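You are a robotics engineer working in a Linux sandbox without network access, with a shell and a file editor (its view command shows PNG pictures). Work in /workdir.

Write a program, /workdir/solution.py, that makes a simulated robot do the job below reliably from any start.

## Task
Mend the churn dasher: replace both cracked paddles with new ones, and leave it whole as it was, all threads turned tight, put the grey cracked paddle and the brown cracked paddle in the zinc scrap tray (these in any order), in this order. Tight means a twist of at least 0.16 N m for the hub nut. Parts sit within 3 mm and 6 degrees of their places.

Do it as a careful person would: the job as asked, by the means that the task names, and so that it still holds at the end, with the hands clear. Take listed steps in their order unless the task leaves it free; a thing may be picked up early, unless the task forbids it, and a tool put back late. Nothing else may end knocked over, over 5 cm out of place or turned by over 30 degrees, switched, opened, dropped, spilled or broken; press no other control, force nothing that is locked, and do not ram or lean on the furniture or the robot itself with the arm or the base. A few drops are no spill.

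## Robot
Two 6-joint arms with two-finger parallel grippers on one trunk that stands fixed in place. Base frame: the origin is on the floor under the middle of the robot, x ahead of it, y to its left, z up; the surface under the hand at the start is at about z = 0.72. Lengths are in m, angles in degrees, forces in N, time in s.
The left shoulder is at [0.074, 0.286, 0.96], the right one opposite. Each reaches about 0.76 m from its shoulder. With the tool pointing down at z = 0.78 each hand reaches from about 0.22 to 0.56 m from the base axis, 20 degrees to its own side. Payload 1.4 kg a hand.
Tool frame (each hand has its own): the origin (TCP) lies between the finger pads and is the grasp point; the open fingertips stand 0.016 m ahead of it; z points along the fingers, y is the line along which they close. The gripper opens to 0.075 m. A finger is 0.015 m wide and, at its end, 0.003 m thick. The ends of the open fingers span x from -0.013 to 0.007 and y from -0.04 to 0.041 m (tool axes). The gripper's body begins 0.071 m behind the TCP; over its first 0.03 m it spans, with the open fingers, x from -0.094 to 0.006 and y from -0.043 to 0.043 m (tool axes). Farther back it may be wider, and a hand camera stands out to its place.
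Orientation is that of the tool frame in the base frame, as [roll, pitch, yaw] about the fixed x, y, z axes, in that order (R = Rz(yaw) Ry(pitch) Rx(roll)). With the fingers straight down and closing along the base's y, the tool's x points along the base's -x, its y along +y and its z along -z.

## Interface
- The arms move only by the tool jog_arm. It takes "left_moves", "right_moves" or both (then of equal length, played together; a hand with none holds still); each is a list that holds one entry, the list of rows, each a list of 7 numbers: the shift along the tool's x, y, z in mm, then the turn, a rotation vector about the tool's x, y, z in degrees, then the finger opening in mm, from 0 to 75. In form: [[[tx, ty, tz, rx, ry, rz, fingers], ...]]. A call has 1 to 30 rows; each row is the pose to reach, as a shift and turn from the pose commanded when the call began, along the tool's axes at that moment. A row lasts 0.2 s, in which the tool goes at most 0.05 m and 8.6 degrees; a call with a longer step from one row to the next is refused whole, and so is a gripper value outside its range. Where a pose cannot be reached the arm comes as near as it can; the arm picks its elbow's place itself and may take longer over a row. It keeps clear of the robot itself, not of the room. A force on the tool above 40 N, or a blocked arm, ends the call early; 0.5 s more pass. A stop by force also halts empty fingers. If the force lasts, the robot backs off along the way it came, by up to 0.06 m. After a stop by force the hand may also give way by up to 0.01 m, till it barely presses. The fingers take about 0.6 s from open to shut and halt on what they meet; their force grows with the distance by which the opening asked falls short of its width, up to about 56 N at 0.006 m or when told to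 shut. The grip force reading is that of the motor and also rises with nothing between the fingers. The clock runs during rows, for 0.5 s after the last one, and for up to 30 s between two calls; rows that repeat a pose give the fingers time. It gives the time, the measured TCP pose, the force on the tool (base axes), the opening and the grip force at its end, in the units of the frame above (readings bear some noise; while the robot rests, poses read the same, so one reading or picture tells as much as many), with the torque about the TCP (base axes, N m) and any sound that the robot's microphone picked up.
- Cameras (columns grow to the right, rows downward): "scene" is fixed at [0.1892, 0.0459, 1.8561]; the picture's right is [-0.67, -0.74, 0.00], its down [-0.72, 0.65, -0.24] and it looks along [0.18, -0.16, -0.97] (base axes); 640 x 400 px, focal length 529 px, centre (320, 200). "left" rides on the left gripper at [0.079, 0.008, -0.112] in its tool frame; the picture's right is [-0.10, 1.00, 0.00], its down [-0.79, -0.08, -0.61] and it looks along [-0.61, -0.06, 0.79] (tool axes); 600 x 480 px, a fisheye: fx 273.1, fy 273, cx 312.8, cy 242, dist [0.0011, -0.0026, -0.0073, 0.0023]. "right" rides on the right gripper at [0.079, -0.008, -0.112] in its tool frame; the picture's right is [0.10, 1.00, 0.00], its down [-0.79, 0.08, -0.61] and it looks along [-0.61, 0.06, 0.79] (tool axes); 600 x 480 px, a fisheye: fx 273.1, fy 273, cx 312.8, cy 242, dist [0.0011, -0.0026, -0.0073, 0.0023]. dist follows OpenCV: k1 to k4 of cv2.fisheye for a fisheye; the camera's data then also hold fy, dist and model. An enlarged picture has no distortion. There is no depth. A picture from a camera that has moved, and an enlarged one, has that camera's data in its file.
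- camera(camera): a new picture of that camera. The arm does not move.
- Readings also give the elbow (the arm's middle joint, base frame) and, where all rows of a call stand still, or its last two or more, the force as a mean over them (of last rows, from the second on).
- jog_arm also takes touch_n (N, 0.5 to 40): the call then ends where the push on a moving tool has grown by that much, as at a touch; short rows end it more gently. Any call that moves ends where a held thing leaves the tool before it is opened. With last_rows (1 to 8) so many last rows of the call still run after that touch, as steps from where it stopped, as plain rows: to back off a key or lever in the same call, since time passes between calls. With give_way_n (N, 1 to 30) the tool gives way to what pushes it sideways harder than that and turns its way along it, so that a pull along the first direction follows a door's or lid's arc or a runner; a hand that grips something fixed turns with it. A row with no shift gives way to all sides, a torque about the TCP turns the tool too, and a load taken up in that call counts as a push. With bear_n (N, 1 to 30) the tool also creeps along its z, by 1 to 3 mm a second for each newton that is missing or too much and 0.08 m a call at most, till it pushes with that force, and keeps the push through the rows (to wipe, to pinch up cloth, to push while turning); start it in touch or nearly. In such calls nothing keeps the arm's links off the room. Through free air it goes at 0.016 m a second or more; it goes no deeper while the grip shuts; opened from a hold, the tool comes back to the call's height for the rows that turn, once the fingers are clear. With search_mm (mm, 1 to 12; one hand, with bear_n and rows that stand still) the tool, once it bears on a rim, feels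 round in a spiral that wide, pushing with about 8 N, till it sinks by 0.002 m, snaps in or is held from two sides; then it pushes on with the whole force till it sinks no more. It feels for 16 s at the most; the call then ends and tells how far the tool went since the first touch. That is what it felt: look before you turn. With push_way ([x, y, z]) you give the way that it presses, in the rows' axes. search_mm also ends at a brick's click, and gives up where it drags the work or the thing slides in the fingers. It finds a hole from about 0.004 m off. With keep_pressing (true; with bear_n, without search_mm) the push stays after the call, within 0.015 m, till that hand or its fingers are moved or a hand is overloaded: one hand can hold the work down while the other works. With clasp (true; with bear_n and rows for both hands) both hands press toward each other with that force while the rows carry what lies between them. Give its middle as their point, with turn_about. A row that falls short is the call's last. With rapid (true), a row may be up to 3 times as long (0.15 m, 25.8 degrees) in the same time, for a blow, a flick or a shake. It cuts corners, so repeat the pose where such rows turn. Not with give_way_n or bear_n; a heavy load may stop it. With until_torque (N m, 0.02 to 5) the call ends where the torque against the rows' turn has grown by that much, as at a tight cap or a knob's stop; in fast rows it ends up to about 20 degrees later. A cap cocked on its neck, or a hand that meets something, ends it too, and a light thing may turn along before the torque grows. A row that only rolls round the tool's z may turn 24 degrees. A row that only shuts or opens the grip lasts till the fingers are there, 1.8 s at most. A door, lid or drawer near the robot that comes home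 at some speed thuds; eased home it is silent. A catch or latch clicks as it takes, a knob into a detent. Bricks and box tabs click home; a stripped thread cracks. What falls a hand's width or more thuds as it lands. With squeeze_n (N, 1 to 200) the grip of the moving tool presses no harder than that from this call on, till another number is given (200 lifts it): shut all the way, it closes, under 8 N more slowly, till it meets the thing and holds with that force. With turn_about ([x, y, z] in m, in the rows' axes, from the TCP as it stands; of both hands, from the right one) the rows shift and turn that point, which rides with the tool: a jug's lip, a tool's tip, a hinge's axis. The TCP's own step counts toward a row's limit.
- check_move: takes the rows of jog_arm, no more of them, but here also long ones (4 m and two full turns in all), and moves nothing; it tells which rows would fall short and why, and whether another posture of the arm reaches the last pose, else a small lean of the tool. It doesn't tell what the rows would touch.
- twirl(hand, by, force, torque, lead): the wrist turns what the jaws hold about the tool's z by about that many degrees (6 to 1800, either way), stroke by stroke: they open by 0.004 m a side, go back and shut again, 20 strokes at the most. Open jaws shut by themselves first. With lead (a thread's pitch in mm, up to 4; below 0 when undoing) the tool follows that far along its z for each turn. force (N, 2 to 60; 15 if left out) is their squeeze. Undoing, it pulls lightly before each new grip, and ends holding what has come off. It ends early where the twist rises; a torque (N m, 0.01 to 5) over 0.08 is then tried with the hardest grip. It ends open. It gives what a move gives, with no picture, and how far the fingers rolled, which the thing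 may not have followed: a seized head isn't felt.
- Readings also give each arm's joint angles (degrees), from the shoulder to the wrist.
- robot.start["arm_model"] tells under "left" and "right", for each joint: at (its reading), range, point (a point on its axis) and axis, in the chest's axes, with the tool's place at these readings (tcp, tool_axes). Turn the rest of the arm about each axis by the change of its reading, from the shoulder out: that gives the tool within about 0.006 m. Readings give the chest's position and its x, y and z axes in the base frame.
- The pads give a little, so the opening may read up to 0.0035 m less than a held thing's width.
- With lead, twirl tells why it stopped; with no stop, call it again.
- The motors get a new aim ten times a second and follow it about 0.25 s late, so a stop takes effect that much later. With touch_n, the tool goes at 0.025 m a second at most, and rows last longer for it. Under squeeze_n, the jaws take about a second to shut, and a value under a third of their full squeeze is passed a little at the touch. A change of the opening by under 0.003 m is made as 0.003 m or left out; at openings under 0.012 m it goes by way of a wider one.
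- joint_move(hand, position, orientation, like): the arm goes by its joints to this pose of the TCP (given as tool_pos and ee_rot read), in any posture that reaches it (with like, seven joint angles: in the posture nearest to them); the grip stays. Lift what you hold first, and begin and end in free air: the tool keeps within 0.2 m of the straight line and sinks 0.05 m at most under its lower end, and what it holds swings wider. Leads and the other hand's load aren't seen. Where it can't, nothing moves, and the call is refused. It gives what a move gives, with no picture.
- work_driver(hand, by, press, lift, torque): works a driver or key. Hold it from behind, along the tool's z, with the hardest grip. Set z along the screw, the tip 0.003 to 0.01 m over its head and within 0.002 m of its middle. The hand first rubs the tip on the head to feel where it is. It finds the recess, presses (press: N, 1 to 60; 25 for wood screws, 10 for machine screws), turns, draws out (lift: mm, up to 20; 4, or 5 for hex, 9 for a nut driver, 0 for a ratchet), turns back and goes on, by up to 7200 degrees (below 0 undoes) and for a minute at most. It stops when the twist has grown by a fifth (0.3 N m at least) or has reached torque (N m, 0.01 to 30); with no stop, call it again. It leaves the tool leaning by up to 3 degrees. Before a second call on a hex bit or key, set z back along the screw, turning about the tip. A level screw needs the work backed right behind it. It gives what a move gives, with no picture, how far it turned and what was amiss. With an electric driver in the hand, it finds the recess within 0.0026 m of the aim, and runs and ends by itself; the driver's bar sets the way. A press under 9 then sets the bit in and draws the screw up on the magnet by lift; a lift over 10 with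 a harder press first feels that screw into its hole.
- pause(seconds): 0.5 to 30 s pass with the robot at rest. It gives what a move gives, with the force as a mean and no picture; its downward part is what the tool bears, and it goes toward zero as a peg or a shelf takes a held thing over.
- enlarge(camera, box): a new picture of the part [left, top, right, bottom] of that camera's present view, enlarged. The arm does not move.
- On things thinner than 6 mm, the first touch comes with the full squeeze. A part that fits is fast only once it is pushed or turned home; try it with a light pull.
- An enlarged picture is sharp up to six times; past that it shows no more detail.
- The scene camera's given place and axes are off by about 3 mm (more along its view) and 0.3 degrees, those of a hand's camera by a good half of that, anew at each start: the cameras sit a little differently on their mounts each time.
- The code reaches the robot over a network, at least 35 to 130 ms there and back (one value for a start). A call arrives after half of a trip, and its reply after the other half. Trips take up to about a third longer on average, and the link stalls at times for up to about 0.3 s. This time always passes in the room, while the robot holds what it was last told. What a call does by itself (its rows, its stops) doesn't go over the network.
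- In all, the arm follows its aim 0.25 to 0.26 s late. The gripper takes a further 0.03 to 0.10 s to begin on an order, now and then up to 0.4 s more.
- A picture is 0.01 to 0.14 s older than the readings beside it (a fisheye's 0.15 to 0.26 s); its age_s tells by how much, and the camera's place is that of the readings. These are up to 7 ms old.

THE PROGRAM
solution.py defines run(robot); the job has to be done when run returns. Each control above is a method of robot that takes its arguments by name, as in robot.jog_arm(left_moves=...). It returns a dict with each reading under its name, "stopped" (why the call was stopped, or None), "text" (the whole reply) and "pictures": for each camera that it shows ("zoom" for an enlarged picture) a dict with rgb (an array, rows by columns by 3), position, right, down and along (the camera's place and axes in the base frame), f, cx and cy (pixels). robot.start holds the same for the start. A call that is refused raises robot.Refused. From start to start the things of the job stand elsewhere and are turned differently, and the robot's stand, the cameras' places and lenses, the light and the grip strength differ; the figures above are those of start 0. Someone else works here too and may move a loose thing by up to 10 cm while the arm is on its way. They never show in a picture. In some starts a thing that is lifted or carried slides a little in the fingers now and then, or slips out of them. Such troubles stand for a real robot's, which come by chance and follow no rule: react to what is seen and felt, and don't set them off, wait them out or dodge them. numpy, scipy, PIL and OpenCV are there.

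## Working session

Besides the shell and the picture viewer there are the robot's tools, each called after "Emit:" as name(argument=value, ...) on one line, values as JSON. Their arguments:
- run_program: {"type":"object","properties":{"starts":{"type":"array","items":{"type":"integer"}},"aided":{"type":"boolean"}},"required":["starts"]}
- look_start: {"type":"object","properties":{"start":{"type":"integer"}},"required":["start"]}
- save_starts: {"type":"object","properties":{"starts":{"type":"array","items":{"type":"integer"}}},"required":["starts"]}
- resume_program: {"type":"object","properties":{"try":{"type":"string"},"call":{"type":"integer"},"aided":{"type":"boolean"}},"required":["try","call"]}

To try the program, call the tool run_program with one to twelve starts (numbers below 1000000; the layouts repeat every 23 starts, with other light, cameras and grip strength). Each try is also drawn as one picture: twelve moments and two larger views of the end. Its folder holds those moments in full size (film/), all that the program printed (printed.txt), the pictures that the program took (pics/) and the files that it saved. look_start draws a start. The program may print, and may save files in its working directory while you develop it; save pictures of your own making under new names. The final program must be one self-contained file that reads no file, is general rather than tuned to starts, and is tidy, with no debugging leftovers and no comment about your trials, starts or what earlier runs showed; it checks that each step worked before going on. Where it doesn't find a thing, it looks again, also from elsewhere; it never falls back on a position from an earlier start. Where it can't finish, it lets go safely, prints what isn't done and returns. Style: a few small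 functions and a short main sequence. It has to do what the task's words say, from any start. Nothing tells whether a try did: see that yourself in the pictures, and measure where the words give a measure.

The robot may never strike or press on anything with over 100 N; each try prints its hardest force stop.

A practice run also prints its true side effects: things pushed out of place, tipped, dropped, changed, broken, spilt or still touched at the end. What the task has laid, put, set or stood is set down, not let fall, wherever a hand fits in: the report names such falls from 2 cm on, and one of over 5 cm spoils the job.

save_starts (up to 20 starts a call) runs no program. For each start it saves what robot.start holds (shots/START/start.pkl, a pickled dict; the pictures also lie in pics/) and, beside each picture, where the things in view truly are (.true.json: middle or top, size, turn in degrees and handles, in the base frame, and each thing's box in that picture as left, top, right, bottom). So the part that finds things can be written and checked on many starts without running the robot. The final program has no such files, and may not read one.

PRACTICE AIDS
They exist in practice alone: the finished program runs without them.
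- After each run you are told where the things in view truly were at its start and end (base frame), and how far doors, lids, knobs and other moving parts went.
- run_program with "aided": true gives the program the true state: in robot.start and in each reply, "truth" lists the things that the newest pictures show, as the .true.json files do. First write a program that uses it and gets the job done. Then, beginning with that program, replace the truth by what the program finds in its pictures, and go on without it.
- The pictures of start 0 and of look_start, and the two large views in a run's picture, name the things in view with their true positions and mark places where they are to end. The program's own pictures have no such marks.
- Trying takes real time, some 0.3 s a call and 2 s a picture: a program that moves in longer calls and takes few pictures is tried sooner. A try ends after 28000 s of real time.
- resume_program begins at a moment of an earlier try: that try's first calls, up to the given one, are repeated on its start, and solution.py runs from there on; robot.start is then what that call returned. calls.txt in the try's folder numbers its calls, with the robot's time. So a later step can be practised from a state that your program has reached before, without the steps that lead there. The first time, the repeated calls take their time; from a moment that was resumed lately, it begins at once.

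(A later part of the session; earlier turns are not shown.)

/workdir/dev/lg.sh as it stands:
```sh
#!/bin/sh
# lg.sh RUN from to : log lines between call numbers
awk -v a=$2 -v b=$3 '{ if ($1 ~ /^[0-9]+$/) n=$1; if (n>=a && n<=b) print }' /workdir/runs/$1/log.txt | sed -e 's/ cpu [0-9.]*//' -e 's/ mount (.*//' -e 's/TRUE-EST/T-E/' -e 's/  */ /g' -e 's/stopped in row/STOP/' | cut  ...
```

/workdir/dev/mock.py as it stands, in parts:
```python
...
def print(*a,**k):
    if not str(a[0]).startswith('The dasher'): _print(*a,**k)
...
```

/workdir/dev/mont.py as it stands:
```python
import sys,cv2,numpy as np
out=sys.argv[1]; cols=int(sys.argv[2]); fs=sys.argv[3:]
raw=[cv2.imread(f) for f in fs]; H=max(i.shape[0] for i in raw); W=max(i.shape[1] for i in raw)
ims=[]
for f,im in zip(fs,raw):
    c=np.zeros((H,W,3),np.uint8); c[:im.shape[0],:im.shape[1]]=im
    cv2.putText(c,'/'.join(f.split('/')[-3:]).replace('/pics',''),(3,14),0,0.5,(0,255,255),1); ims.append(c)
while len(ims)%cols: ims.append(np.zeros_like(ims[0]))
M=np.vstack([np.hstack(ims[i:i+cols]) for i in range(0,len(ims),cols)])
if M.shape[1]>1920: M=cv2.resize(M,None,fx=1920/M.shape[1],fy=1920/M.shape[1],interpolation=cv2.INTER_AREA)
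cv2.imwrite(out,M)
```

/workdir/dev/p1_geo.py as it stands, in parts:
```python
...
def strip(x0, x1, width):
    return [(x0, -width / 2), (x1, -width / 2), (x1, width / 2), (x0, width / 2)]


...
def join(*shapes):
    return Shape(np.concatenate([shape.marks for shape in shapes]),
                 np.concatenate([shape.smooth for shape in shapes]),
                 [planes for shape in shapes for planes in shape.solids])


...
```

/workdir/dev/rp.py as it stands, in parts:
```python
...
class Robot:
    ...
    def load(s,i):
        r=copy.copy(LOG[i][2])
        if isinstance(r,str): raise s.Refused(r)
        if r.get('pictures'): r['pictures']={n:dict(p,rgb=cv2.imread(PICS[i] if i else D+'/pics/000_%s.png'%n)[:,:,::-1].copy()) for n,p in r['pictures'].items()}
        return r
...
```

```bash
cd /workdir/runs; /workdir/dev/lg.sh 013_start3 296 320 200 | uniq | head -24; echo; /workdir/dev/lg.sh 013_start7 240 256 200 | grep -v "release<"; echo;  /workdir/dev/lg.sh 013_start11 219 258 180 | grep -v "release<"; grep -n -B3 -A12 "def enter" ../dev/old/v3/p5_do.py | head -5; grep -n -B6 -A8 search_mm ../dev/old/v3/p3_arm.py
```

```text
298 529.5 r travel<overlook<outlooks<find 10 [333.0 -348.3 915.0|-180.0 14.6 169.2] err (-2.6 0.1 -5.0|0.0 0.4 -0.5) q [108.] F [-4. -0. -2.] Mz 0.00 op 75.0 
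303 539.4 r travel<overlook<outlooks<find 5 [334.0 -346.6 917.5|179.4 14.8 -140.8] err (-1.6 1.8 -2.5|0.3 0.5 -0.3) q [106.] F [-3. 0. -1.] Mz -0.06 op 75.0 
309 550.6 r travel<overlook<outlooks<find 9 [334.9 -348.2 922.3|179.5 15.1 119.1] err (-0.7 0.1 2.3|0.1 -0.5 -0.3) q [106.] F [ 2. -0. -1.] Mz 0.06 op 75.0 
 FIND brown paddle #300 [0.17 0. ] n200 d(136.5 -225.0 0.8|-0.3 -0.1 -11.2) #301 [0.24 0.08 0.05] n209 d(87.3 -54.7 -0.3|0.4 0.9 166.1) #302 [0.33 0.32 0.29] n46 d(-14.6 0.7 -0.9|0.4 0.2 -29.3) #305 [
!!! no hand can move the brown paddle to its place
313 551.7 r withdraw<clear_away 7 [334.9 -348.2 922.3|179.5 15.1 119.1] err (94.9 151.8 -57.7|-10.5 -11.1 -30.6) q [106.] F [ 1. -1. 0.] Mz 0.08 op 75.0 
end at 313 of 314 (jog_arm)

243 394.9 r travel<pick<screw_on_nut 16 [503.8 -433.9 794.6|-180.0 17.6 -121.6] err (1.3 0.5 2.3|0.0 -0.2 -0.1) q [53.] F [-4. 2. 0.] Mz -0.02 op 60.0 
 LOOK hub nut #245 [0.15 0.14 0.1 ] n128 d(0.1 0.3 -0.2|-0.1 -0.0 0.2) NONE T-E [ 9. 85. 3.] yaw -102.0/-121 tilt 0/0 
!!! the hub nut is not where it was
246 399.0 r travel<overlook<outlooks<find 7 [510.7 -420.6 918.8|-180.0 14.8 165.3] err (-0.6 -0.7 -1.2|0.0 0.2 -0.1) q [38.] F [ 4. -2. -0.] Mz 0.05 op 75.0 
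 FIND hub nut #248 [0.68 0.67 0.22] n135 d(0.5 0.5 -1.6|-0.2 0.6 -1.6) #249 [0.63 0.62 0.61] n136 d(0.1 0.0 -0.8|-0.3 0.2 0.4) T-E [-3. 3. 0.] yaw -102.0/-120 tilt 0/0 [523.3 -338.2 720.0|0.0 0.0 -120
250 404.0 r travel<pick<screw_on_nut 9 [514.5 -362.0 790.7|179.7 26.1 -105.2] err (-2.3 0.3 -1.6|0.2 0.3 0.1) q [54.] F [ 2. -2. 0.] Mz -0.02 op 60.0 
 LOOK hub nut #252 [0.49 0.2 ] n126 d(-2.5 3.3 -2.0|-0.6 0.3 -2.0) T-E [-1. -0. 2.] yaw -102.0/-122 tilt 0/1 
253 406.6 r move<pick<screw_on_nut 3 [515.4 -347.8 766.5|179.5 25.1 -107.2] err (-1.6 -0.1 -1.4|-0.1 0.4 0.1) q [57.] F [ 0. -0. 2.] Mz 0.01 op 60.0 
254 407.8 r move<pick<screw_on_nut 3 [516.3 -336.6 742.8|179.2 25.0 -107.2] err (-3.8 0.9 -2.5|-0.1 0.7 0.3) q [58.] F [-2. -0. 2.] Mz 0.08 op 60.0 
255 408.6 r move<pick<screw_on_nut 1 [519.8 -336.8 743.1|179.7 25.2 -107.3] err (-0.3 0.7 -2.1|-0.1 0.2 -0.1) q [58.] F [-2. 0. -0.] Mz 0.03 op 60.0 
256 410.1 r fingers<pick<screw_on_nut 1 [522.1 -339.3 743.8|-179.8 25.3 -107.8] err (2.0 -1.8 -1.5|-0.1 -0.2 -0.7) q [58.] F [-2. 0. 0.] Mz 0.01 op 30.0 

222 404.1 r move<enter<mate<fit_new 3 [519.4 -241.4 931.4|179.9 29.9 135.2] err (-0.9 0.4 -1.8|0.2 0.4 -0.2) q [55.] F [3. 0. 0.] Mz -0.01 op 8.0 T-E [-4. -1. -0.] yaw 135.0/135 ti
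223 404.9 r move<enter<mate<fit_new 1 [519.4 -241.4 931.4|179.9 29.9 135.2] err (-0.9 0.4 -1.8|0.2 0.4 -0.2) q [55.] F [3. 1. 1.] Mz -0.01 op 8.0 T-E [-4. -1. -0.] yaw 135.0/135 ti
224 406.3 r enter<mate<fit_new 3 [517.6 -241.2 928.2|179.9 30.3 135.4] err (-2.7 0.5 7.0|-0.1 0.1 -0.1) q [57.] F [5. 2. 5.] Mz -0.07 op 8.0 T-E [-3. -1. -0.] yaw 135.0/135 tilt 1/
225 408.5 r enter<mate<fit_new 8 [520.3 -240.9 928.7|179.7 30.6 136.0] err (-0.9 1.7 6.5|-0.2 -0.3 0.7) q [57.] F [1. 2. 1.] Mz -0.07 op 8.0 T-E [-3. -1. -1.] yaw 136.0/136 tilt 1/
226 411.9 r enter<mate<fit_new 14 [522.8 -241.2 928.7|179.2 30.6 135.4] err (0.3 1.6 6.5|0.2 -0.6 0.4) q [56.] F [-6. -2. 0.] Mz -0.01 op 8.0 T-E [-3. -1. -1.] yaw 136.0/136 tilt 1
227 416.5 r enter<mate<fit_new 20 [524.3 -242.2 928.8|178.9 30.3 135.2] err (0.3 0.7 6.6|0.6 -0.5 0.3) q [55.] F [-0. 0. 2.] Mz 0.02 op 8.0 T-E [-4. -0. -1.] yaw 136.0/136 tilt 1/1
228 417.7 r mate<fit_new 3 [522.4 -241.9 949.1|179.6 30.0 135.7] err (-1.9 0.2 -4.7|-0.2 0.6 0.1) q [50.] F [-4. -2. -2.] Mz -0.02 op 8.0 T-E [-4. -1. -0.] yaw 136.0/136 tilt 0/0
!!! the new paddle does not go in
229 420.1 r travel<mate<fit_new 9 [516.1 -240.5 946.6|-179.3 29.7 135.9] err (-4.2 1.2 -2.6|-0.2 1.0 0.1) q [52.] F [2. 1. 1.] Mz 0.01 op 8.0 T-E [-7. 2. -5.] yaw 135.0/135 tilt 1/
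 LOOK dasher #231 [0.6] n630 d(0.3 -0.1 0.2|-0.1 -0.1 -0.0) T-E [-3. -2. -0.] yaw -90.0/0 tilt 0/0 off [-0.2 1.6 -1.1 -4.3 -2.3 -3.3]
 INSPECT new paddle #232 [0.49 0.42 0.32] n197 d(-2.9 3.0 -3.7|2.4 2.4 0.0) T-E [-4. -0. -2.] yaw 135.0/135 tilt 1/4 
233 424.6 r move<enter<mate<fit_new 4 [520.2 -242.7 933.3|180.0 33.1 135.5] err (-1.6 0.5 -3.6|0.4 0.5 0.1) q [58.] F [-1. -0. 0.] Mz 0.00 op 8.0 T-E [-4. -0. -1.] yaw 135.0/135 ti
234 425.4 r move<enter<mate<fit_new 1 [521.6 -241.5 936.1|179.9 33.7 135.6] err (-0.2 1.7 -0.9|-0.0 0.1 0.2) q [58.] F [-3. -1. -2.] Mz -0.02 op 8.0 T-E [-3. -1. -1.] yaw 135.0/136
235 426.6 r enter<mate<fit_new 3 [521.3 -243.3 925.2|179.8 33.9 135.4] err (-0.5 -0.1 0.3|-0.1 -0.1 0.1) q [60.] F [1. 1. 0.] Mz -0.03 op 8.0 T-E [-3. -1. -2.] yaw 135.0/135 tilt 3
236 427.9 r enter<mate<fit_new 3 [521.4 -243.5 912.3|179.8 33.9 135.4] err (0.1 -0.2 -0.6|-0.0 -0.1 0.1) q [63.] F [ 0. -0. 1.] Mz 0.00 op 8.0 T-E [-3. -1. -2.] yaw 135.0/135 tilt 
237 430.1 r mate<fit_new 9 [522.0 -244.9 901.5|179.1 34.1 134.8] err (0.6 -1.4 63.9|0.3 -0.5 -0.2) q [65.] F [-3. -1. -2.] Mz 0.03 op 8.0 STOP 5 (right hand): the force on the tool
238 432.5 r mate<fit_new 8 [521.9 -244.9 899.8|178.8 34.6 134.8] err (-0.1 0.0 69.2|-0.1 -0.6 0.2) q [67.] F [ 0. -0. -1.] Mz -0.01 op 8.0 STOP 4 (right hand): the force on the too
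239 436.6 r mate<fit_new 9 [523.3 -246.4 841.7|179.7 35.8 135.4] err (1.4 -1.5 19.2|-1.4 -0.4 0.1) q [74.] F [-2. 2. 13.] Mz -0.09 op 8.0 T-E [-4. 2. -0.] yaw 135.0/136 tilt 1/2
 LOOK dasher #244 [0.56 0.41 0.27] n846 d(-0.1 0.4 -0.9|0.6 0.2 0.3) T-E [-3. -2. 0.] yaw -90.0/1 tilt 0/0 off [-0.2 1.6 -1.2 -4.3 -2.2 -3.4]
 GAUGE new paddle #245 [0.7 0.46 0.4 ] n249 d(-0.0 -0.0 0.1|-0.7 -0.1 -0.4) => 0.1 T-E [-2. -1. 0.] yaw 135.0/136 tilt 1/0 
===== screw_on_nut at call 245
246 446.1 r travel<pick<screw_on_nut 10 [360.6 -258.8 788.6|-178.3 26.1 106.9] err (-2.3 -1.5 -1.5|-0.0 0.7 -0.3) q [107.] F [-0. -0. 1.] Mz 0.02 op 59.8 
 LOOK hub nut #248 [0.05 0.04] n126 d(-0.4 -7.3 0.3|-0.2 -0.0 -0.1) NONE T-E [72. 42. 2.] yaw -118.0/-119 tilt 0/1 
!!! the hub nut is not where it was
249 450.8 r travel<overlook<outlooks<find 8 [369.9 -281.8 919.9|-179.9 14.9 -176.6] err (0.8 0.1 -0.1|-0.1 0.1 -0.2) q [95.] F [-2. 0. -2.] Mz -0.05 op 75.0 
 FIND hub nut #251 [0.7 0.26 0.25] n132 d(1.1 -0.1 0.1|-0.1 0.5 -9.9) #252 [0.59] n132 d(-0.9 -0.3 0.6|-0.1 0.7 9.8) T-E [-1. -0. 0.] yaw -118.0/-116 tilt 0/0 [441.8 -239.7 720.0|0
253 455.3 r travel<pick<screw_on_nut 6 [414.4 -248.7 789.6|-179.8 25.4 -161.0] err (-3.7 -1.0 -2.7|-0.3 0.5 0.0) q [110.] F [ 0. -0. 2.] Mz -0.02 op 59.8 
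 LOOK hub nut #255 [0.54] n126 d(-0.8 1.7 1.2|-0.2 0.5 -2.4) T-E [-0. -2. -1.] yaw -118.0/-118 tilt 0/1 
256 458.3 r move<pick<screw_on_nut 3 [426.2 -242.6 769.1|-180.0 24.8 -163.6] err (-1.9 -0.8 -2.1|-0.2 0.7 -0.1) q [106.] F [-3. -0. 2.] Mz 0.04 op 59.8 
257 459.5 r move<pick<screw_on_nut 3 [436.4 -239.3 747.2|179.9 25.0 -163.7] err (-1.9 -0.6 -1.3|-0.0 0.5 -0.2) q [104.] F [-3. -0. 0.] Mz 0.02 op 59.8 
258 460.7 r fingers<pick<screw_on_nut 1 [438.9 -238.6 748.0|180.0 25.5 -163.8] err (0.5 0.1 -0.5|0.1 -0.1 -0.3) q [104.] F [-0. -1. 1.] Mz 0.04 op 30.4 
187-        """Draws the hand back along its fingers or, where that is out of reach, upward."""
188-        ways = [self.pose @ BACK, *shift(z=[0.04, 0.03, 0.02]) @ self.pose]
189-        self.push(next((way for way in ways if self.margin(way) > 0), ways[-1]), 0.1)
190-
191-    def feel_round(self):
192-        """Presses down lightly and feels round in a spiral until what it holds sinks in."""
193:        self.play(self.command[None], bear_n=6, search_mm=5, push_way=(-self.pose[2, :3]).tolist())
194-        self.command, self.lag = self.read(), np.zeros(6)
195-
196-    def fingers(self, opening):
197-        """Sets the fingers and gives the opening that they reach."""
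198-        self.holds = None
199-        self.play(self.command[None], opening)
200-        return self.reading("opening")
201-
```

```bash
cd /workdir/runs; grep "FIND brown" 013_start3/log.txt | sed 's/d([^)]*)//g' | cut -c1-700; python3 ../dev/mont.py /workdir/v/a.jpg 3 013_start3/ov/{297,300,305,311,312}*.jpg 013_start11/ov/232*.jpg; grep "FIND brown" 013_start7/log.txt | sed 's/d([^)]*)//g' | cut -c1-500;
```

```text
  FIND brown paddle  #300 [0.17 0.  ] n200  #301 [0.24 0.08 0.05] n209  #302 [0.33 0.32 0.29] n46  #305 [0.48 0.47 0.36] n125  #306 [0.25 0.1  0.06] n140  #307 [0.3  0.26 0.  ] n110  #308 [0.18 0.17 0.11] n139  #311 [0.71 0.67 0.66] n123  #312 [0.26 0.25 0.22] n208  #313 [0.92 0.36 0.  ] n120   TRUE-EST [-101.  -11.   83.] yaw -45.0/-6 tilt 0/90 cpu 38.0 [587.6 -250.9 726.0|90.0 3.0 -6.2]
```

View /workdir/v/a.jpg

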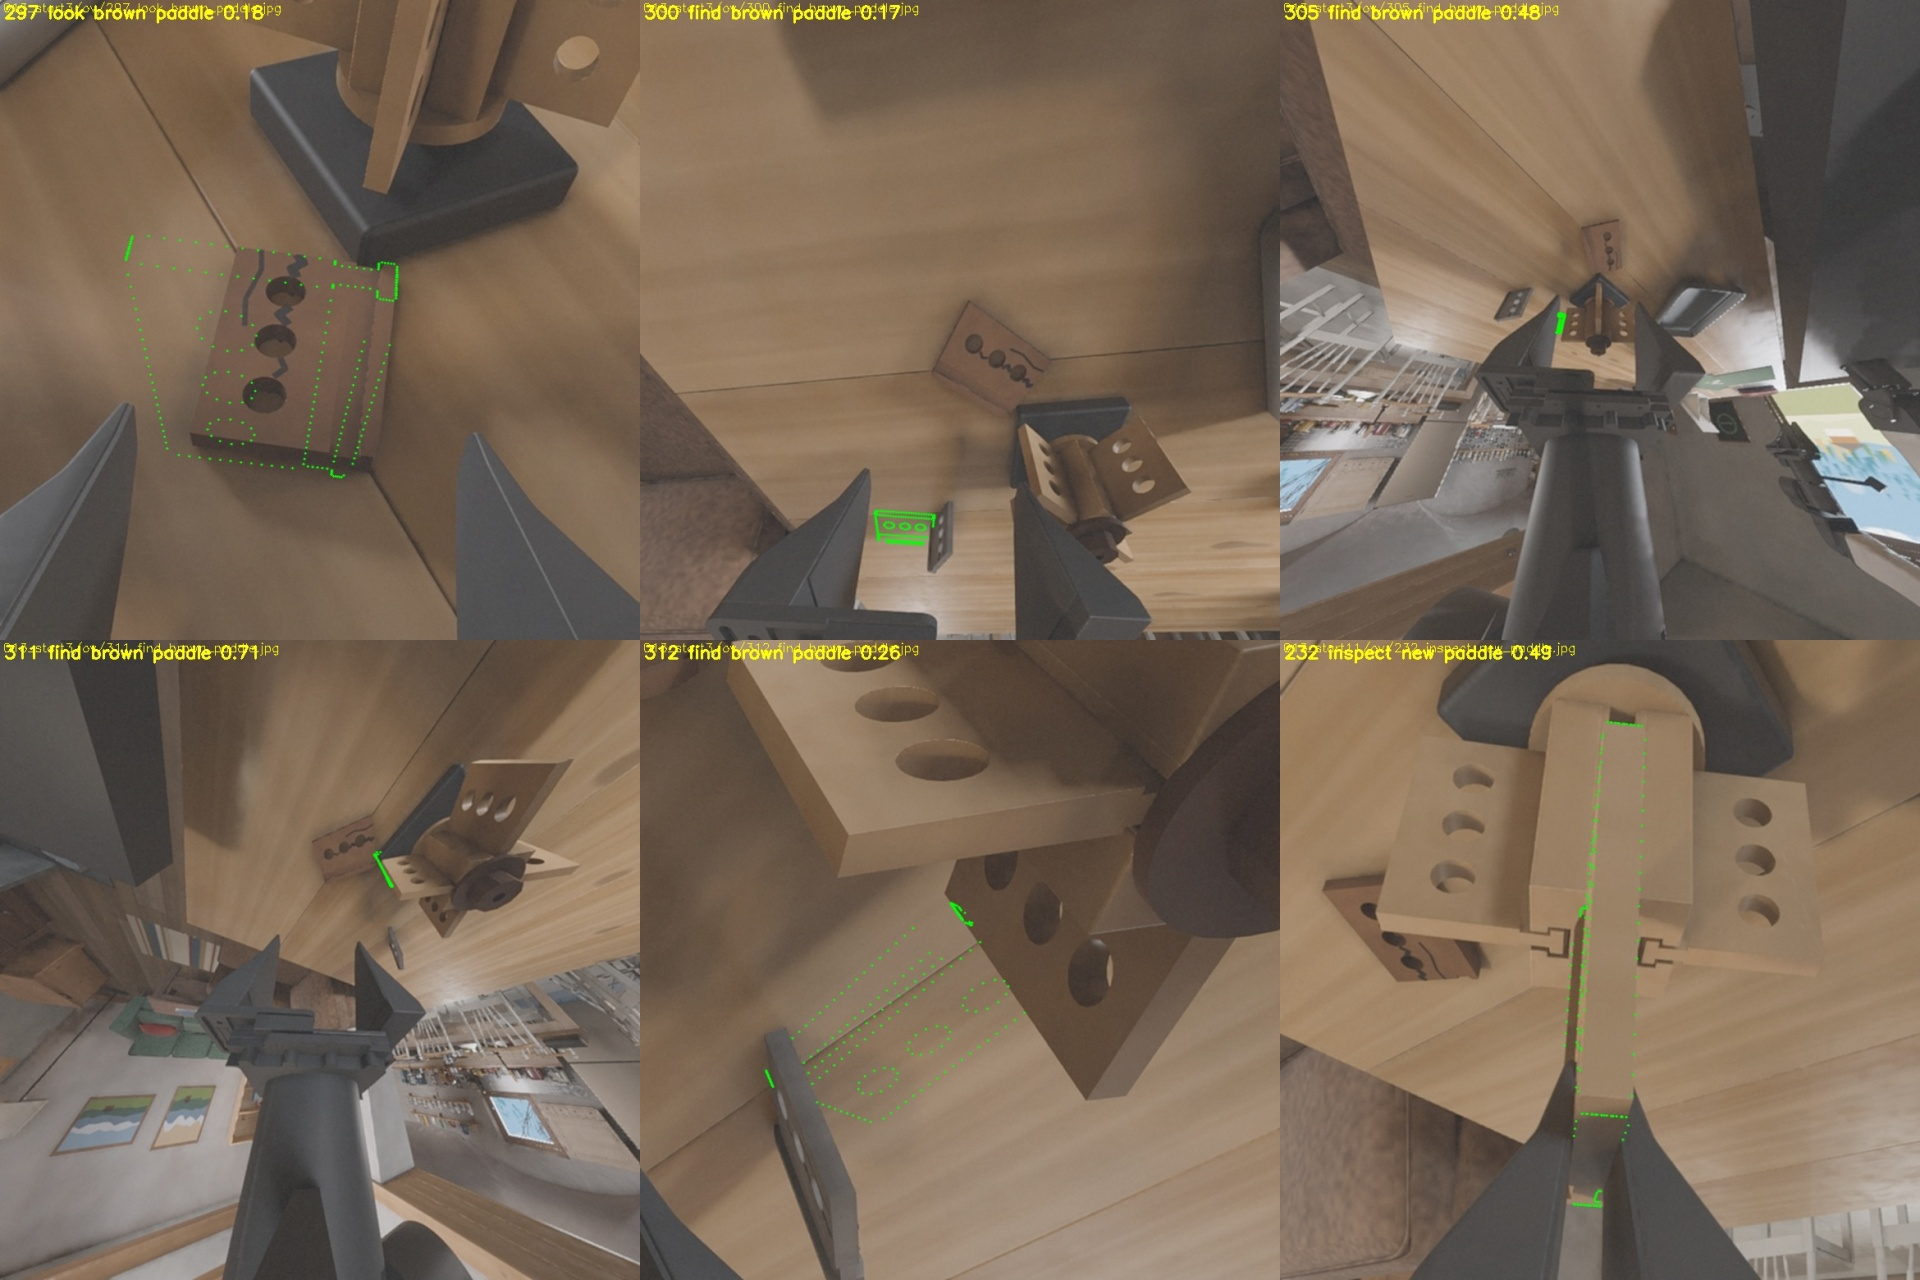

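```bash
cd /workdir/dev; cat > t27.py <<'E'
import pickle,glob,numpy as np
np.set_printoptions(precision=2,suppress=True,linewidth=200)
for f in sorted(glob.glob('/workdir/runs/013_start*/jog.pkl')):
    J=pickle.load(open(f,'rb'))
    for side in('right','left'):
        js=[j for j in J if j['side']==side and not j['stop'] and ('travel' in j['who'] or 'back_off' in j['who'] or ('move' in j['who'] and 'pick' in j['who'])) and 'fingers' not in j['who']]
        if len(js)<15: continue
        r=np.array([j['cmd'][-1]-j['q1'] for j in js]);d=np.array([j['cmd'][-1]-j['cmd'][max(0,len(j['cmd'])-4)] for j in js])
        hi=[np.median(r[d[:,k]>1.2,k]) if (d[:,k]>1.2).any() else np.nan for k in range(6)];lo=[np.median(r[d[:,k]<-1.2,k]) if (d[:,k]<-1.2).any() else np.nan for k in range(6)]
        sd=[np.sqrt(np.mean(np.r_[r[d[:,k]>1.2,k]-hi[k],r[d[:,k]<-1.2,k]-lo[k]]**2)) for k in range(6)]
        hi,lo=np.array(hi),np.array(lo)
        print(f.split('/')[3][9:].rjust(2),side[0],len(js),'fric',(hi-lo)/2,'bias',(hi+lo)/2,'sd',np.array(sd))
E
python3 t27.py
```

```text
 0 r 53 fric [0.29 0.81 0.52 0.3  0.41 0.4 ] bias [-0.   -0.03 -0.21  0.01 -0.01  0.06] sd [0.1  0.21 0.32 0.27 0.23 0.1 ]
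 0 l 16 fric [0.42 0.73 0.54 0.4  0.31 0.38] bias [ 0.01 -0.64 -0.12  0.06  0.14  0.03] sd [0.1  0.15 0.24 0.18 0.17 0.23]
11 r 42 fric [0.25 0.94 0.42 0.34 0.56 0.45] bias [-0.07 -0.12 -0.28 -0.03 -0.05 -0.13] sd [0.11 0.35 0.54 0.34 0.18 0.17]
11 l 16 fric [0.32 0.63 0.49 0.32 0.41 0.38] bias [ 0.17  0.31 -0.53  0.23  0.2   0.01] sd [0.12 0.45 0.44 0.32 0.08 0.15]
13 r 39 fric [0.26 0.67 0.46 0.42 0.51 0.47] bias [-0.05 -0.02  0.1  -0.   -0.02 -0.02] sd [0.17 0.43 0.86 0.67 0.3  0.23]
13 l 34 fric [0.55 0.73 0.45 0.46 0.44 0.36] bias [-0.01 -0.35  0.   -0.21 -0.02 -0.15] sd [0.17 0.35 0.47 0.4  0.2  0.3 ]
14 r 58 fric [0.34 0.74 0.38 0.53 0.34 0.34] bias [-0.02 -0.18  0.04 -0.2  -0.03 -0.08] sd [0.19 0.33 0.58 0.4  0.18 0.15]
16 r 60 fric [0.26 0.76 0.7  0.59 0.4  0.39] bias [ 0.05 -0.21 -0.11  0.15 -0.01  0.13] sd [0.17 0.34 0.5  0.52 0.3  0.34]
16 l 15 fric [0.23 0.68 0.64 0.4  0.44 0.51] bias [ 0.06 -0.16 -0.08 -0.1   0.01  0.09] sd [0.16 0.18 0.35 0.24 0.11 0.21]
17 r 53 fric [0.33 0.81 0.51 0.32 0.36 0.37] bias [-0.04 -0.11 -0.13  0.1  -0.01 -0.01] sd [0.13 0.29 0.58 0.38 0.17 0.2 ]
 2 r 62 fric [0.26 0.82 0.55 0.35 0.42 0.44] bias [-0.01 -0.23 -0.22 -0.07 -0.09 -0.08] sd [0.29 0.57 0.39 0.66 0.62 0.36]
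 2 l 21 fric [0.24 0.71 0.07 0.45 0.53 0.27] bias [ 0.   -0.1   0.18  0.42 -0.04 -0.03] sd [0.24 0.51 0.6  0.46 0.11 0.39]
20 r 58 fric [0.24 0.87 0.32 0.44 0.52 0.45] bias [ 0.06  0.11 -0.25 -0.08 -0.08  0.02] sd [0.18 0.39 0.6  0.39 0.21 0.21]
20 l 15 fric [0.29 0.57 0.4  0.52 0.36 0.31] bias [ 0.12  0.23 -0.03 -0.3   0.06  0.05] sd [0.17 0.26 0.19 0.31 0.2  0.16]
 3 r 49 fric [0.33 0.72 0.46 0.24 0.4  0.37] bias [-0.01 -0.13 -0.23  0.11 -0.04 -0.1 ] sd [0.13 0.24 0.29 0.35 0.25 0.18]
 3 l 15 fric [0.24 0.38 0.43 0.54 0.46 0.32] bias [ 0.13  0.44 -0.    0.07  0.07  0.02] sd [0.19 0.46 0.19 0.25 0.17 0.19]
 5 r 49 fric [0.29 0.75 0.35 0.51 0.49 0.37] bias [ 0.08 -0.2  -0.03  0.   -0.05  0.09] sd [0.1  0.26 0.39 0.46 0.22 0.28]
```

```bash
cd /workdir/dev; cat > t28.py <<'E'
import pickle,glob,sys,numpy as np
np.set_printoptions(precision=2,suppress=True,linewidth=200,formatter={'float':lambda x:'%6.2f'%x})
J=pickle.load(open('/workdir/runs/%s/jog.pkl'%sys.argv[1],'rb'))
for j in J:
    if int(sys.argv[2])<=j['i']<=int(sys.argv[3]): print(j['i'],j['side'][0],[w for w in j['who'] if w not in('play','follow','push','sweep','swing')][0][:8].ljust(8),'r',j['cmd'][-1]-j['q1'],'dq',(j['q1']-j['q0']).clip(-99,99), 'q',' '.join('%4.0f'%x for x in j['q1']))
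E
python3 t28.py 013_start2 366 392; echo; python3 t28.py 013_start2 60 85; grep -c . ../runs/013_start2/calls.txt; grep -o "stopped[^;]*" ../runs/013_start2/log.txt | sort | uniq -c
```

```text
367 l withdraw r [  0.65  -0.82  -0.61   1.68   0.30   1.06] dq [ 87.78 -47.28  25.25  52.85   6.83  33.51] q   44    7   84   88   -2   15
368 r travel   r [  0.46   1.72  -0.56  -0.89  -1.78   0.39] dq [-15.80  51.74  -1.76  -7.39 -48.41  54.00] q  -62   57   83   81  -46   39
371 r move     r [  0.91   1.76  -0.02  -1.13  -2.19   0.18] dq [  1.90   0.05   6.02  -5.64  -1.63   3.09] q  -60   57   89   75  -48   42
372 r move     r [  1.03   1.67   0.27  -1.84  -2.04   0.69] dq [  3.31   0.21   3.22  -6.21  -2.41   3.66] q  -57   57   92   69  -51   45
373 r move     r [  1.12   1.62  -0.75  -1.37  -2.04   0.60] dq [ -0.10   0.05  -0.28  -0.47  -0.01   0.10] q  -57   57   92   69  -51   46
374 r fingers  r [  1.10   1.63  -0.39  -1.28  -1.89   0.53] dq [  0.03  -0.01  -0.36  -0.09  -0.14   0.06] q  -57   57   91   68  -51   46
375 r fingers  r [  1.07   1.59  -0.27  -1.31  -1.85   0.57] dq [  0.03   0.04  -0.12   0.02  -0.04  -0.04] q  -57   57   91   68  -51   46
376 r back_off r [  0.05   1.28  -0.90   0.01  -0.73  -0.93] dq [ -7.13  -1.39  -7.21  13.67   5.73  -6.98] q  -64   56   84   82  -45   39
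377 r travel   r [  0.94   2.02   0.30  -0.90  -1.60  -0.46] dq [  0.62   0.93   0.45  -0.68  -1.48  -0.65] q  -63   57   84   81  -46   38
380 r travel   r [  0.64   0.87   0.80  -1.31  -0.43   0.39] dq [ 39.67 -55.21  17.84 -21.75  48.65 -38.00] q  -24    2  102   60    2   -0
384 r travel   r [  0.87   2.03   0.00  -1.87  -1.23   0.61] dq [  1.60  16.36  15.36 -21.87 -17.84 -82.53] q  -22   18  118   38  -16  -83
387 r move     r [  0.61   1.52   0.26  -2.05  -0.73   1.10] dq [  2.84   4.64   0.75  -5.25   1.93   2.95] q  -19   23  118   32  -14  -80
388 r move     r [  0.84   1.68  -0.86  -2.20  -1.33   1.34] dq [  1.12   4.91   0.03  -5.52  -0.43   1.16] q  -18   28  118   27  -14  -78
389 r move     r [  0.85   1.72  -0.88  -2.21  -1.33   1.35] dq [ -0.01  -0.03   0.02   0.01  -0.00  -0.01] q  -18   28  118   27  -14  -78
390 r fingers  r [  0.85   1.61  -0.38  -2.23  -1.29   1.44] dq [ -0.00   0.11  -0.50   0.02  -0.04  -0.10] q  -18   28  118   27  -14  -79
391 r pick     r [  0.76   0.07  -0.58  -1.31  -0.64   0.72] dq [ -0.50  -6.79  -1.13   8.72   0.14  -0.31] q  -19   21  117   36  -14  -79

61 r move     r [ -0.17   0.60  -0.51  -0.36  -0.40  -0.11] dq [ -1.16   4.61   0.05  -4.57  -0.76  -1.32] q    6   16  129   32  -12  -83
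62 r set_down r [  0.39   2.35   0.57  -2.73   0.25   0.68] dq [  0.31   2.80   0.81  -2.96  -0.07   0.16] q    6   19  130   29  -12  -83
63 r release  r [  0.41   1.02   0.54  -0.58   0.25   0.36] dq [ -0.16  -0.21   0.04   0.16   0.00   0.04] q    6   19  130   29  -12  -83
64 r fingers  r [  0.30   1.09   0.64  -0.75   0.25   0.35] dq [  0.11  -0.07  -0.10   0.17   0.00   0.01] q    6   19  130   29  -12  -83
65 r back_off r [ -0.38  -1.19  -0.59   1.12   0.30  -0.50] dq [ -3.01 -10.21  -3.40  13.86   0.21  -2.91] q    3    8  127   43  -12  -86
68 r travel   r [ -0.44   0.63  -1.11   1.31  -0.56   0.00] dq [-21.17  12.65 -37.76  10.54 -13.37  27.12] q  -18   21   89   53  -25  -59
72 r move     r [ -0.00   0.24   0.55  -0.45  -0.40   0.11] dq [  2.20   3.60   0.88  -4.04  -0.20   1.45] q  -16   25   90   49  -26  -57
73 r move     r [  0.19   0.36   0.61  -0.66   0.46   0.39] dq [  1.46   2.94   0.83  -4.54   0.73   1.50] q  -14   28   91   45  -25  -56
74 r move     r [ -0.33  -1.10   0.15  -0.02   0.08  -0.01] dq [ -0.34  -0.23   0.31  -0.64   0.11   0.38] q  -15   27   91   44  -25  -55
75 r fingers  r [ -0.35  -0.99   0.14  -0.08   0.05   0.04] dq [  0.02  -0.12   0.01   0.06   0.03  -0.05] q  -15   27   91   44  -25  -55
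76 r pick     r [ -0.32  -1.20  -0.29   0.27  -0.08  -0.22] dq [  0.05  -6.68 -16.42  23.35   0.10   0.19] q  -14   20   74   67  -25  -55
79 r travel   r [ -0.23  -0.42   0.32   0.35   0.27   0.30] dq [ -7.87 -18.24  57.31 -52.26  29.90  63.01] q  -22    2  132   15    5    8
82 r move     r [  0.11  -0.28   0.40   0.06  -0.21  -0.24] dq [  0.16   3.59   1.66  -5.22  -0.53  -0.20] q  -22    6  133   10    5    8
83 r set_down r [  0.03   2.51   1.26  -2.65   0.25  -0.45] dq [  0.47   1.68   0.61  -3.21   0.61  -0.10] q  -22    8  134    7    5    8
84 r release  r [  0.22   0.94   0.72  -0.64   0.30  -0.32] dq [ -0.19  -0.13  -0.09   0.22  -0.05  -0.08] q  -22    7  134    7    5    8
85 r fingers  r [  0.15   1.04   0.73  -0.65   0.25  -0.37] dq [  0.07  -0.09  -0.01   0.01   0.05   0.05] q  -22    7  134    7    5    8
405
      1 stopped in row 7 (right hand): the torque grew by the amount asked
```

```bash
cd /workdir/dev; cat > t29.py <<'E'
import pickle,glob,sys,numpy as np
np.set_printoptions(precision=2,suppress=True,linewidth=200,formatter={'float':lambda x:'%5.2f'%x})
seen=set()
for f in sorted(glob.glob('/workdir/runs/013_start*/jog.pkl')):
    J=[j for j in pickle.load(open(f,'rb')) if j['side']=='right'];seg=[];out=''
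    for j in J+[dict(stop='end',i=0)]:
        if j['stop']:
            if len(seg)>5: out+=' n%d %s'%(len(seg),np.mean(seg,0))
            out+=' |%s|'%j['stop'].split(':')[-1][:14].strip() if j['stop']!='end' else '';seg=[]
            k=j['stop'].split(':')[-1]
            if k not in seen and j['i']: seen.add(k);print(pickle.load(open(f.replace('jog','rec'),'rb'))[j['i']][2]['text'][:330])
        elif 'travel' in j['who'] or 'back_off' in j['who'] or 'move' in j['who'] and 'pick' in j['who'] or j['who'][2:3]==['pick']: seg.append(j['cmd'][-1]-j['q1'])
    print(f.split('/')[3][9:].rjust(2),out)
E
python3 t29.py
```

```text
time_s: 151.5
left_tool_pos: [0.24, 0.5006, 0.9791]
left_ee_rot: [179.7, -0.2, -149.8]
left_force: [0.4, 0.9, -1.2]
left_ft_torque: [-0.02, 0.0, 0.05]
left_opening: 0.075
left_grip_force: 0.1
left_joint angles: [-45.4, 8.7, 0.0, 95.4, 76.0, 90.3, -15.3]
left_elbow: [0.1019, 0.343, 1.221]
right_tool_pos: [0.326, -0.2793, 0.8098]

time_s: 572.0
left_tool_pos: [0.238, 0.5013, 0.9866]
left_ee_rot: [177.3, 0.0, -151.5]
left_force: [0.0, -0.2, -0.5]
left_ft_torque: [0.01, -0.06, -0.02]
left_opening: 0.0361
left_grip_force: 0.1
left_joint angles: [-44.4, 7.7, 0.0, 95.0, 76.7, 92.6, -15.8]
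left_elbow: [0.0988, 0.3389, 1.2219]
right_tool_pos: [0.5059, -0.2304, 0
 0  |the held thin| n35 [-0.04  0.25 -0.33 -0.04  0.08  0.13] |the torque gr| n14 [ 0.31 -0.02 -0.02 -0.15 -0.30  0.33]
time_s: 430.1
left_tool_pos: [0.2488, 0.4934, 0.9825]
left_ee_rot: [-179.5, -2.4, -145.3]
left_force: [0.3, 0.0, 0.3]
left_ft_torque: [-0.03, -0.03, 0.02]
left_opening: 0.0361
left_grip_force: 0.0
left_joint angles: [-44.2, 11.2, 0.0, 92.2, 79.0, 89.9, -9.5]
left_elbow: [0.1109, 0.35, 1.219]
right_tool_pos: [0.5243, -0.2497, 0.8
11  n16 [-0.10  0.52 -0.56 -0.05  0.01 -0.03] |the held thin| n14 [-0.10  0.54 -0.36  0.05  0.09  0.02] |the force on| |the force on| n12 [ 0.08 -0.37  0.05 -0.29 -0.15 -0.03]
13  |the held thin| n31 [ 0.05  0.27 -0.39  0.09  0.15  0.15] |the torque gr|
14  n40 [ 0.02 -0.03  0.28 -0.42  0.06  0.01] |the torque gr| n18 [ 0.28  0.24 -0.56 -0.21 -0.11 -0.08]
16  n46 [ 0.09 -0.06 -0.15  0.01 -0.00  0.16] |the torque gr| n14 [ 0.17 -0.19  0.42 -0.62 -0.35  0.79]
17  n53 [ 0.00 -0.04 -0.14  0.01  0.04  0.09]
 2  n45 [-0.08 -0.15 -0.13  0.10 -0.02 -0.08] |the torque gr| n17 [ 0.51  0.87 -0.17 -1.18 -1.01  0.41]
20  n58 [ 0.09  0.38 -0.24 -0.25  0.03  0.11]
22  n13 [ 0.11  0.30  0.01 -0.55 -0.03  0.12]
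 3  n22 [-0.02  0.32 -0.10 -0.06  0.05  0.06] |the force on| |the force on| |the force on| n7 [-0.06 -0.17 -0.51  0.12 -0.09  0.08] |the force on| n8 [ 0.14 -0.04 -0.39 -0.24 -0.03  0.06] |the torque gr| n12 [ 0.16 -0.04 -0.64  0.51 -0.00 -0.20]
 5  n36 [ 0.10  0.06 -0.02 -0.05  0.02  0.12] |the torque gr| n13 [ 0.18 -0.37  0.03 -0.40 -0.30  0.46]
```

```bash
cd /workdir/dev; cat > t30.py <<'E'
import pickle,glob,sys,numpy as np
np.set_printoptions(precision=2,suppress=True,linewidth=200,formatter={'float':lambda x:'%5.2f'%x})
BL=np.array([0.18, 0.04, 0.02, 0.04, 0.08, 0.07]);F=np.array([0.43, 0.85, 0.65, 0.46, 0.58, 0.47]);ON=np.array([8, 10, 6, 1.5, 5, 2.5])
jn=lambda c,m:m-(0.7*(c-m)).clip(-BL,BL)
SEQ=[]
for f in sorted(glob.glob('/workdir/runs/013_start*/jog.pkl')):
    JJ=pickle.load(open(f,'rb'))
    for side in('right','left'):
        seq=[]
        for j in JJ:
            if j['side']!=side: continue
            if j['stop']: break
            w=j['who']
            if 'follow' not in w or 'stroke' in w: continue
            free='swing' in w or 'back_off' in w or 'move' in w and 'enter' not in w or w[2:3]==['pick']
            if not free: continue
            q=jn(j['cmd'][0],j['q0']);lead=(j['cmd'][0]-q).clip(-F,F);q0=q;run=np.zeros(6)
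            for c in j['cmd'][1:]:
                if np.allclose(c,j['cmd'][0]): continue
                d=(c-q-lead)/(1+ON);l=(lead+ON*d).clip(-F,F);qn=c-l;d=qn-q;run=np.where(run*d>=0,run+d,d);q,lead=qn,l
            seq.append(dict(lead=lead,run=run,e=q-jn(j['cmd'][-1],j['q1']),kind='swing' if 'swing' in w else 'move' if 'move' in w else 'back',q=q,n=len(j['cmd'])))
        if len(seq)>10: SEQ.append(seq)
pickle.dump(SEQ,open('seq.pkl','wb'))
def ev(name,upd,init):
    E={'swing':[],'move':[]}
    for seq in SEQ:
        st=init()
        for s in seq:
            sat=abs(s['lead'])>=F-1e-6;u=s['lead']/F;lag=s['lead']+s['e'];pred=st['b']+u*st['f'];e=lag-pred
            if s['kind'] in E: E[s['kind']].append(np.where(sat&(abs(s['run'])>.5),e,np.nan))
            upd(st,u,e,sat,lag,s)
    print(name.ljust(16),*[k+' '+str(np.sqrt(np.nanmean(np.array(v)**2,0))) for k,v in E.items()])
init=lambda:dict(b=np.zeros(6),f=F.copy())
ev('none',lambda *a:0,init)
def dz(st,u,e,sat,lag,s): st['b']=st['b'].clip(lag-F,lag+F)
ev('deadzone',dz,init)
for gb,gf in((.1,0),(.2,0),(.4,0),(0,.1),(.1,.1),(.2,.1),(.2,.2),(.3,.1),(.3,.3),(.5,.2)):
    def lms(st,u,e,sat,lag,s): st['b']=st['b']+gb*e*sat;st['f']=st['f']+gf*e*u*sat
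    ev('lms %s %s'%(gb,gf),lms,init)
A=[s for q in SEQ for s in q]
for k in('swing','move','back'):
    for lo,hi in((.05,.5),(.5,2),(2,6),(6,999)):
        v=np.array([np.where((abs(s['lead'])>=F-1e-6)&(abs(s['run'])>lo)&(abs(s['run'])<=hi),s['e']*np.sign(s['lead']),np.nan) for s in A if s['kind']==k])
        print(k,lo,hi,'n',(~np.isnan(v)).sum(0),'undershoot',np.nanmean(v,0),'sd',np.nanstd(v,0))
E
python3 t30.py 2>&1 | grep -v Warn
```

```text
  print(k,lo,hi,'n',(~np.isnan(v)).sum(0),'undershoot',np.nanmean(v,0),'sd',np.nanstd(v,0))
  var = nanvar(a, axis=axis, dtype=dtype, out=out, ddof=ddof,
none             swing [ 6.52  2.89  3.00  3.31  1.17  2.25] move [ 0.18  0.40  0.43  0.39  0.22  0.22]
deadzone         swing [ 6.54  2.93  3.07  3.33  1.18  2.26] move [ 0.19  0.39  0.45  0.39  0.18  0.26]
lms 0.1 0        swing [ 6.53  2.89  3.02  3.31  1.17  2.25] move [ 0.16  0.31  0.41  0.36  0.22  0.20]
lms 0.2 0        swing [ 6.53  2.90  3.02  3.31  1.17  2.25] move [ 0.17  0.29  0.41  0.35  0.22  0.21]
lms 0.4 0        swing [ 6.53  2.91  3.04  3.31  1.17  2.25] move [ 0.18  0.27  0.42  0.36  0.23  0.21]
lms 0 0.1        swing [ 6.52  2.88  2.99  3.31  1.17  2.24] move [ 0.17  0.35  0.44  0.37  0.22  0.22]
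lms 0.1 0.1      swing [ 6.52  2.89  3.02  3.31  1.17  2.25] move [ 0.16  0.30  0.41  0.36  0.21  0.20]
lms 0.2 0.1      swing [ 6.52  2.89  3.03  3.30  1.17  2.25] move [ 0.16  0.28  0.41  0.36  0.21  0.21]
lms 0.2 0.2      swing [ 6.52  2.89  3.02  3.30  1.17  2.24] move [ 0.17  0.27  0.42  0.37  0.21  0.21]
lms 0.3 0.1      swing [ 6.52  2.90  3.03  3.30  1.17  2.25] move [ 0.17  0.27  0.41  0.36  0.20  0.21]
lms 0.3 0.3      swing [ 6.51  2.88  3.03  3.30  1.17  2.24] move [ 0.18  0.27  0.43  0.38  0.21  0.23]
lms 0.5 0.2      swing [ 6.51  2.90  3.05  3.30  1.17  2.25] move [ 0.19  0.27  0.43  0.38  0.20  0.24]
swing 0.05 0.5 n [30  9  4  3 10  3] undershoot [-0.04 -0.08 -0.46 -0.10 -0.56  0.01] sd [ 0.17  0.41  0.16  0.34  0.38  0.14]
swing 0.5 2 n [19 31 14 20 32  6] undershoot [-0.03 -0.09 -0.20 -0.22 -0.29 -0.39] sd [ 0.14  0.25  0.51  0.44  0.40  0.25]
swing 2 6 n [40 76 35 26 24 14] undershoot [-0.06 -0.07 -0.17 -0.13 -0.20 -0.21] sd [ 0.19  0.35  0.46  0.27  0.19  0.35]
swing 6 999 n [219 200 263 267 244 290] undershoot [ 0.69  0.24 -0.00  0.15 -0.02  0.15] sd [ 7.32  3.56  3.26  3.58  1.28  2.31]
move 0.05 0.5 n [138  24  59  11 148  95] undershoot [ 0.04  0.10 -0.20 -0.23 -0.10 -0.02] sd [ 0.14  0.30  0.33  0.26  0.16  0.17]
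move 0.5 2 n [102  79 150  16  36  87] undershoot [ 0.02 -0.15 -0.06  0.04 -0.07 -0.02] sd [ 0.17  0.38  0.40  0.46  0.19  0.19]
move 2 6 n [ 22 192  53 230   4  24] undershoot [ 0.11 -0.19 -0.02  0.11  0.30  0.12] sd [ 0.19  0.35  0.50  0.37  0.20  0.25]
move 6 999 n [ 0  2  3 23  0  6] undershoot [  nan  0.10  0.22  0.15   nan  0.05] sd [  nan  0.28  0.29  0.40   nan  0.31]
back 0.05 0.5 n [ 3  1 11  0 45  3] undershoot [ 0.20 -0.85 -0.12   nan -0.04  0.07] sd [ 0.13  0.00  0.32   nan  0.22  0.15]
back 0.5 2 n [52 13 22  1 33 53] undershoot [-0.02  0.15 -0.17  0.68 -0.02 -0.00] sd [ 0.29  0.24  0.27  0.00  0.15  0.23]
back 2 6 n [41 27 36  4  2 40] undershoot [ 0.07  0.16 -0.13  0.17  0.04  0.06] sd [ 0.22  0.28  0.51  0.32  0.00  0.23]
back 6 999 n [ 2 58 28 94  0  2] undershoot [-0.10 -0.01  0.07  0.03   nan -0.25] sd [ 0.14  0.35  0.57  0.40   nan  0.08]
```

```bash
cd /workdir/dev; cat > t31.py <<'E'
import pickle,numpy as np
np.set_printoptions(precision=2,suppress=True,linewidth=200,formatter={'float':lambda x:'%5.2f'%x})
F=np.array([0.43, 0.85, 0.65, 0.46, 0.58, 0.47]);SEQ=pickle.load(open('seq.pkl','rb'))
for prev in('swing','move'):
  for same in(1,-1):
    out=[]
    for k in range(6):
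        P=np.array([(a['e'][k],b['e'][k]) for q in SEQ for a,b in zip(q,q[1:]) if a['kind']==prev and b['kind']=='move' and abs(a['e']).max()<3 and abs(a['lead'][k])>F[k]-1e-6 and abs(b['lead'][k])>F[k]-1e-6 and a['lead'][k]*b['lead'][k]*same>0])
        g=P[:,0]@P[:,1]/(P[:,0]@P[:,0]);out.append('n%d g%.2f %.2f>%.2f'%(len(P),g,np.sqrt(np.mean(P[:,1]**2)),np.sqrt(np.mean((P[:,1]-g*P[:,0])**2))))
    print(prev,same,' | '.join(out))
E=np.array([s['e'] for q in SEQ for s in q if s['kind']=='move']);print(np.corrcoef(E.T))
# by number of rows and direction
for k in(1,2,3):
  for sg in(1,-1):
    print(k,sg,[ '%d-%d: %.2f+-%.2f(%d)'%(lo,hi,np.mean(v),np.std(v),len(v)) for lo,hi in((0,2),(3,3),(4,5),(6,40)) for v in [[s['e'][k]*sg for q in SEQ for s in q if s['kind']!='swing' and s['lead'][k]*sg>F[k]-1e-6 and lo<=s['n']<=hi]] if len(v)>3])
for k in(1,2,3):
  for sg in(1,-1):
    S=[s for q in SEQ for s in q if s['kind']!='swing' and s['lead'][k]*sg>F[k]-1e-6]
    print(k,sg,'by elbow',[ '%d: %.2f+-%.2f(%d)'%(lo,np.mean(v),np.std(v),len(v)) for lo in range(20,140,20) for v in [[s['e'][k]*sg for s in S if lo<=s['q'][2]<lo+20]] if len(v)>3])
E
python3 t31.py
```

```text
swing 1 n70 g0.35 0.18>0.16 | n125 g0.80 0.46>0.30 | n102 g0.44 0.45>0.40 | n135 g0.33 0.37>0.34 | n53 g0.54 0.20>0.19 | n60 g0.21 0.20>0.19
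swing -1 n74 g0.15 0.16>0.15 | n37 g0.04 0.33>0.33 | n49 g0.15 0.42>0.41 | n25 g-0.07 0.31>0.31 | n55 g-0.27 0.20>0.19 | n57 g0.07 0.18>0.18
move 1 n107 g0.48 0.17>0.14 | n112 g0.60 0.32>0.24 | n75 g0.36 0.38>0.35 | n120 g0.48 0.42>0.38 | n30 g0.50 0.18>0.14 | n90 g0.44 0.20>0.18
move -1 n16 g0.50 0.19>0.15 | n24 g0.50 0.33>0.17 | n28 g-0.27 0.38>0.35 | n4 g0.86 0.52>0.11 | n35 g-0.46 0.19>0.16 | n5 g0.46 0.22>0.17
[[ 1.00  0.16 -0.01 -0.08  0.15  0.51]
 [ 0.16  1.00 -0.40  0.26 -0.17  0.07]
 [-0.01 -0.40  1.00 -0.60  0.13  0.04]
 [-0.08  0.26 -0.60  1.00 -0.04 -0.10]
 [ 0.15 -0.17  0.13 -0.04  1.00  0.10]
 [ 0.51  0.07  0.04 -0.10  0.10  1.00]]
1 1 ['0-2: 0.22+-0.27(5)', '3-3: -0.33+-0.33(66)', '4-5: -0.16+-0.34(206)']
1 -1 ['0-2: 0.24+-0.19(24)', '4-5: 0.06+-0.33(97)']
2 1 ['0-2: -0.13+-0.31(7)', '3-3: -0.22+-0.39(59)', '4-5: -0.11+-0.41(131)']
2 -1 ['0-2: -0.09+-0.34(15)', '3-3: 0.07+-0.22(5)', '4-5: -0.00+-0.47(147)']
3 1 ['4-5: 0.04+-0.40(101)']
3 -1 ['0-2: -0.11+-0.30(19)', '3-3: 0.10+-0.40(66)', '4-5: 0.10+-0.37(197)']
1 1 by elbow ['20: -0.04+-0.45(7)', '40: -0.06+-0.30(85)', '60: -0.08+-0.27(69)', '80: -0.29+-0.27(43)', '100: -0.37+-0.44(39)', '120: -0.46+-0.23(33)']
1 -1 by elbow ['20: 0.02+-0.23(6)', '40: 0.23+-0.33(22)', '60: 0.17+-0.20(21)', '80: 0.15+-0.16(20)', '100: 0.11+-0.35(29)', '120: -0.12+-0.34(23)']
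2 1 by elbow ['40: -0.01+-0.52(52)', '60: -0.21+-0.42(45)', '80: -0.11+-0.33(28)', '100: -0.20+-0.30(32)', '120: -0.19+-0.27(38)']
2 -1 by elbow ['20: 0.19+-0.75(11)', '40: -0.01+-0.56(52)', '60: 0.05+-0.32(38)', '80: -0.06+-0.29(26)', '100: -0.06+-0.25(27)', '120: -0.19+-0.27(12)']
3 1 by elbow ['20: 0.05+-0.39(9)', '40: -0.01+-0.50(22)', '60: 0.02+-0.35(17)', '80: 0.07+-0.28(15)', '100: 0.12+-0.25(20)', '120: 0.02+-0.49(19)']
3 -1 by elbow ['40: 0.12+-0.40(80)', '60: -0.01+-0.35(71)', '80: 0.16+-0.29(49)', '100: 0.02+-0.37(44)', '120: 0.22+-0.39(36)']
```

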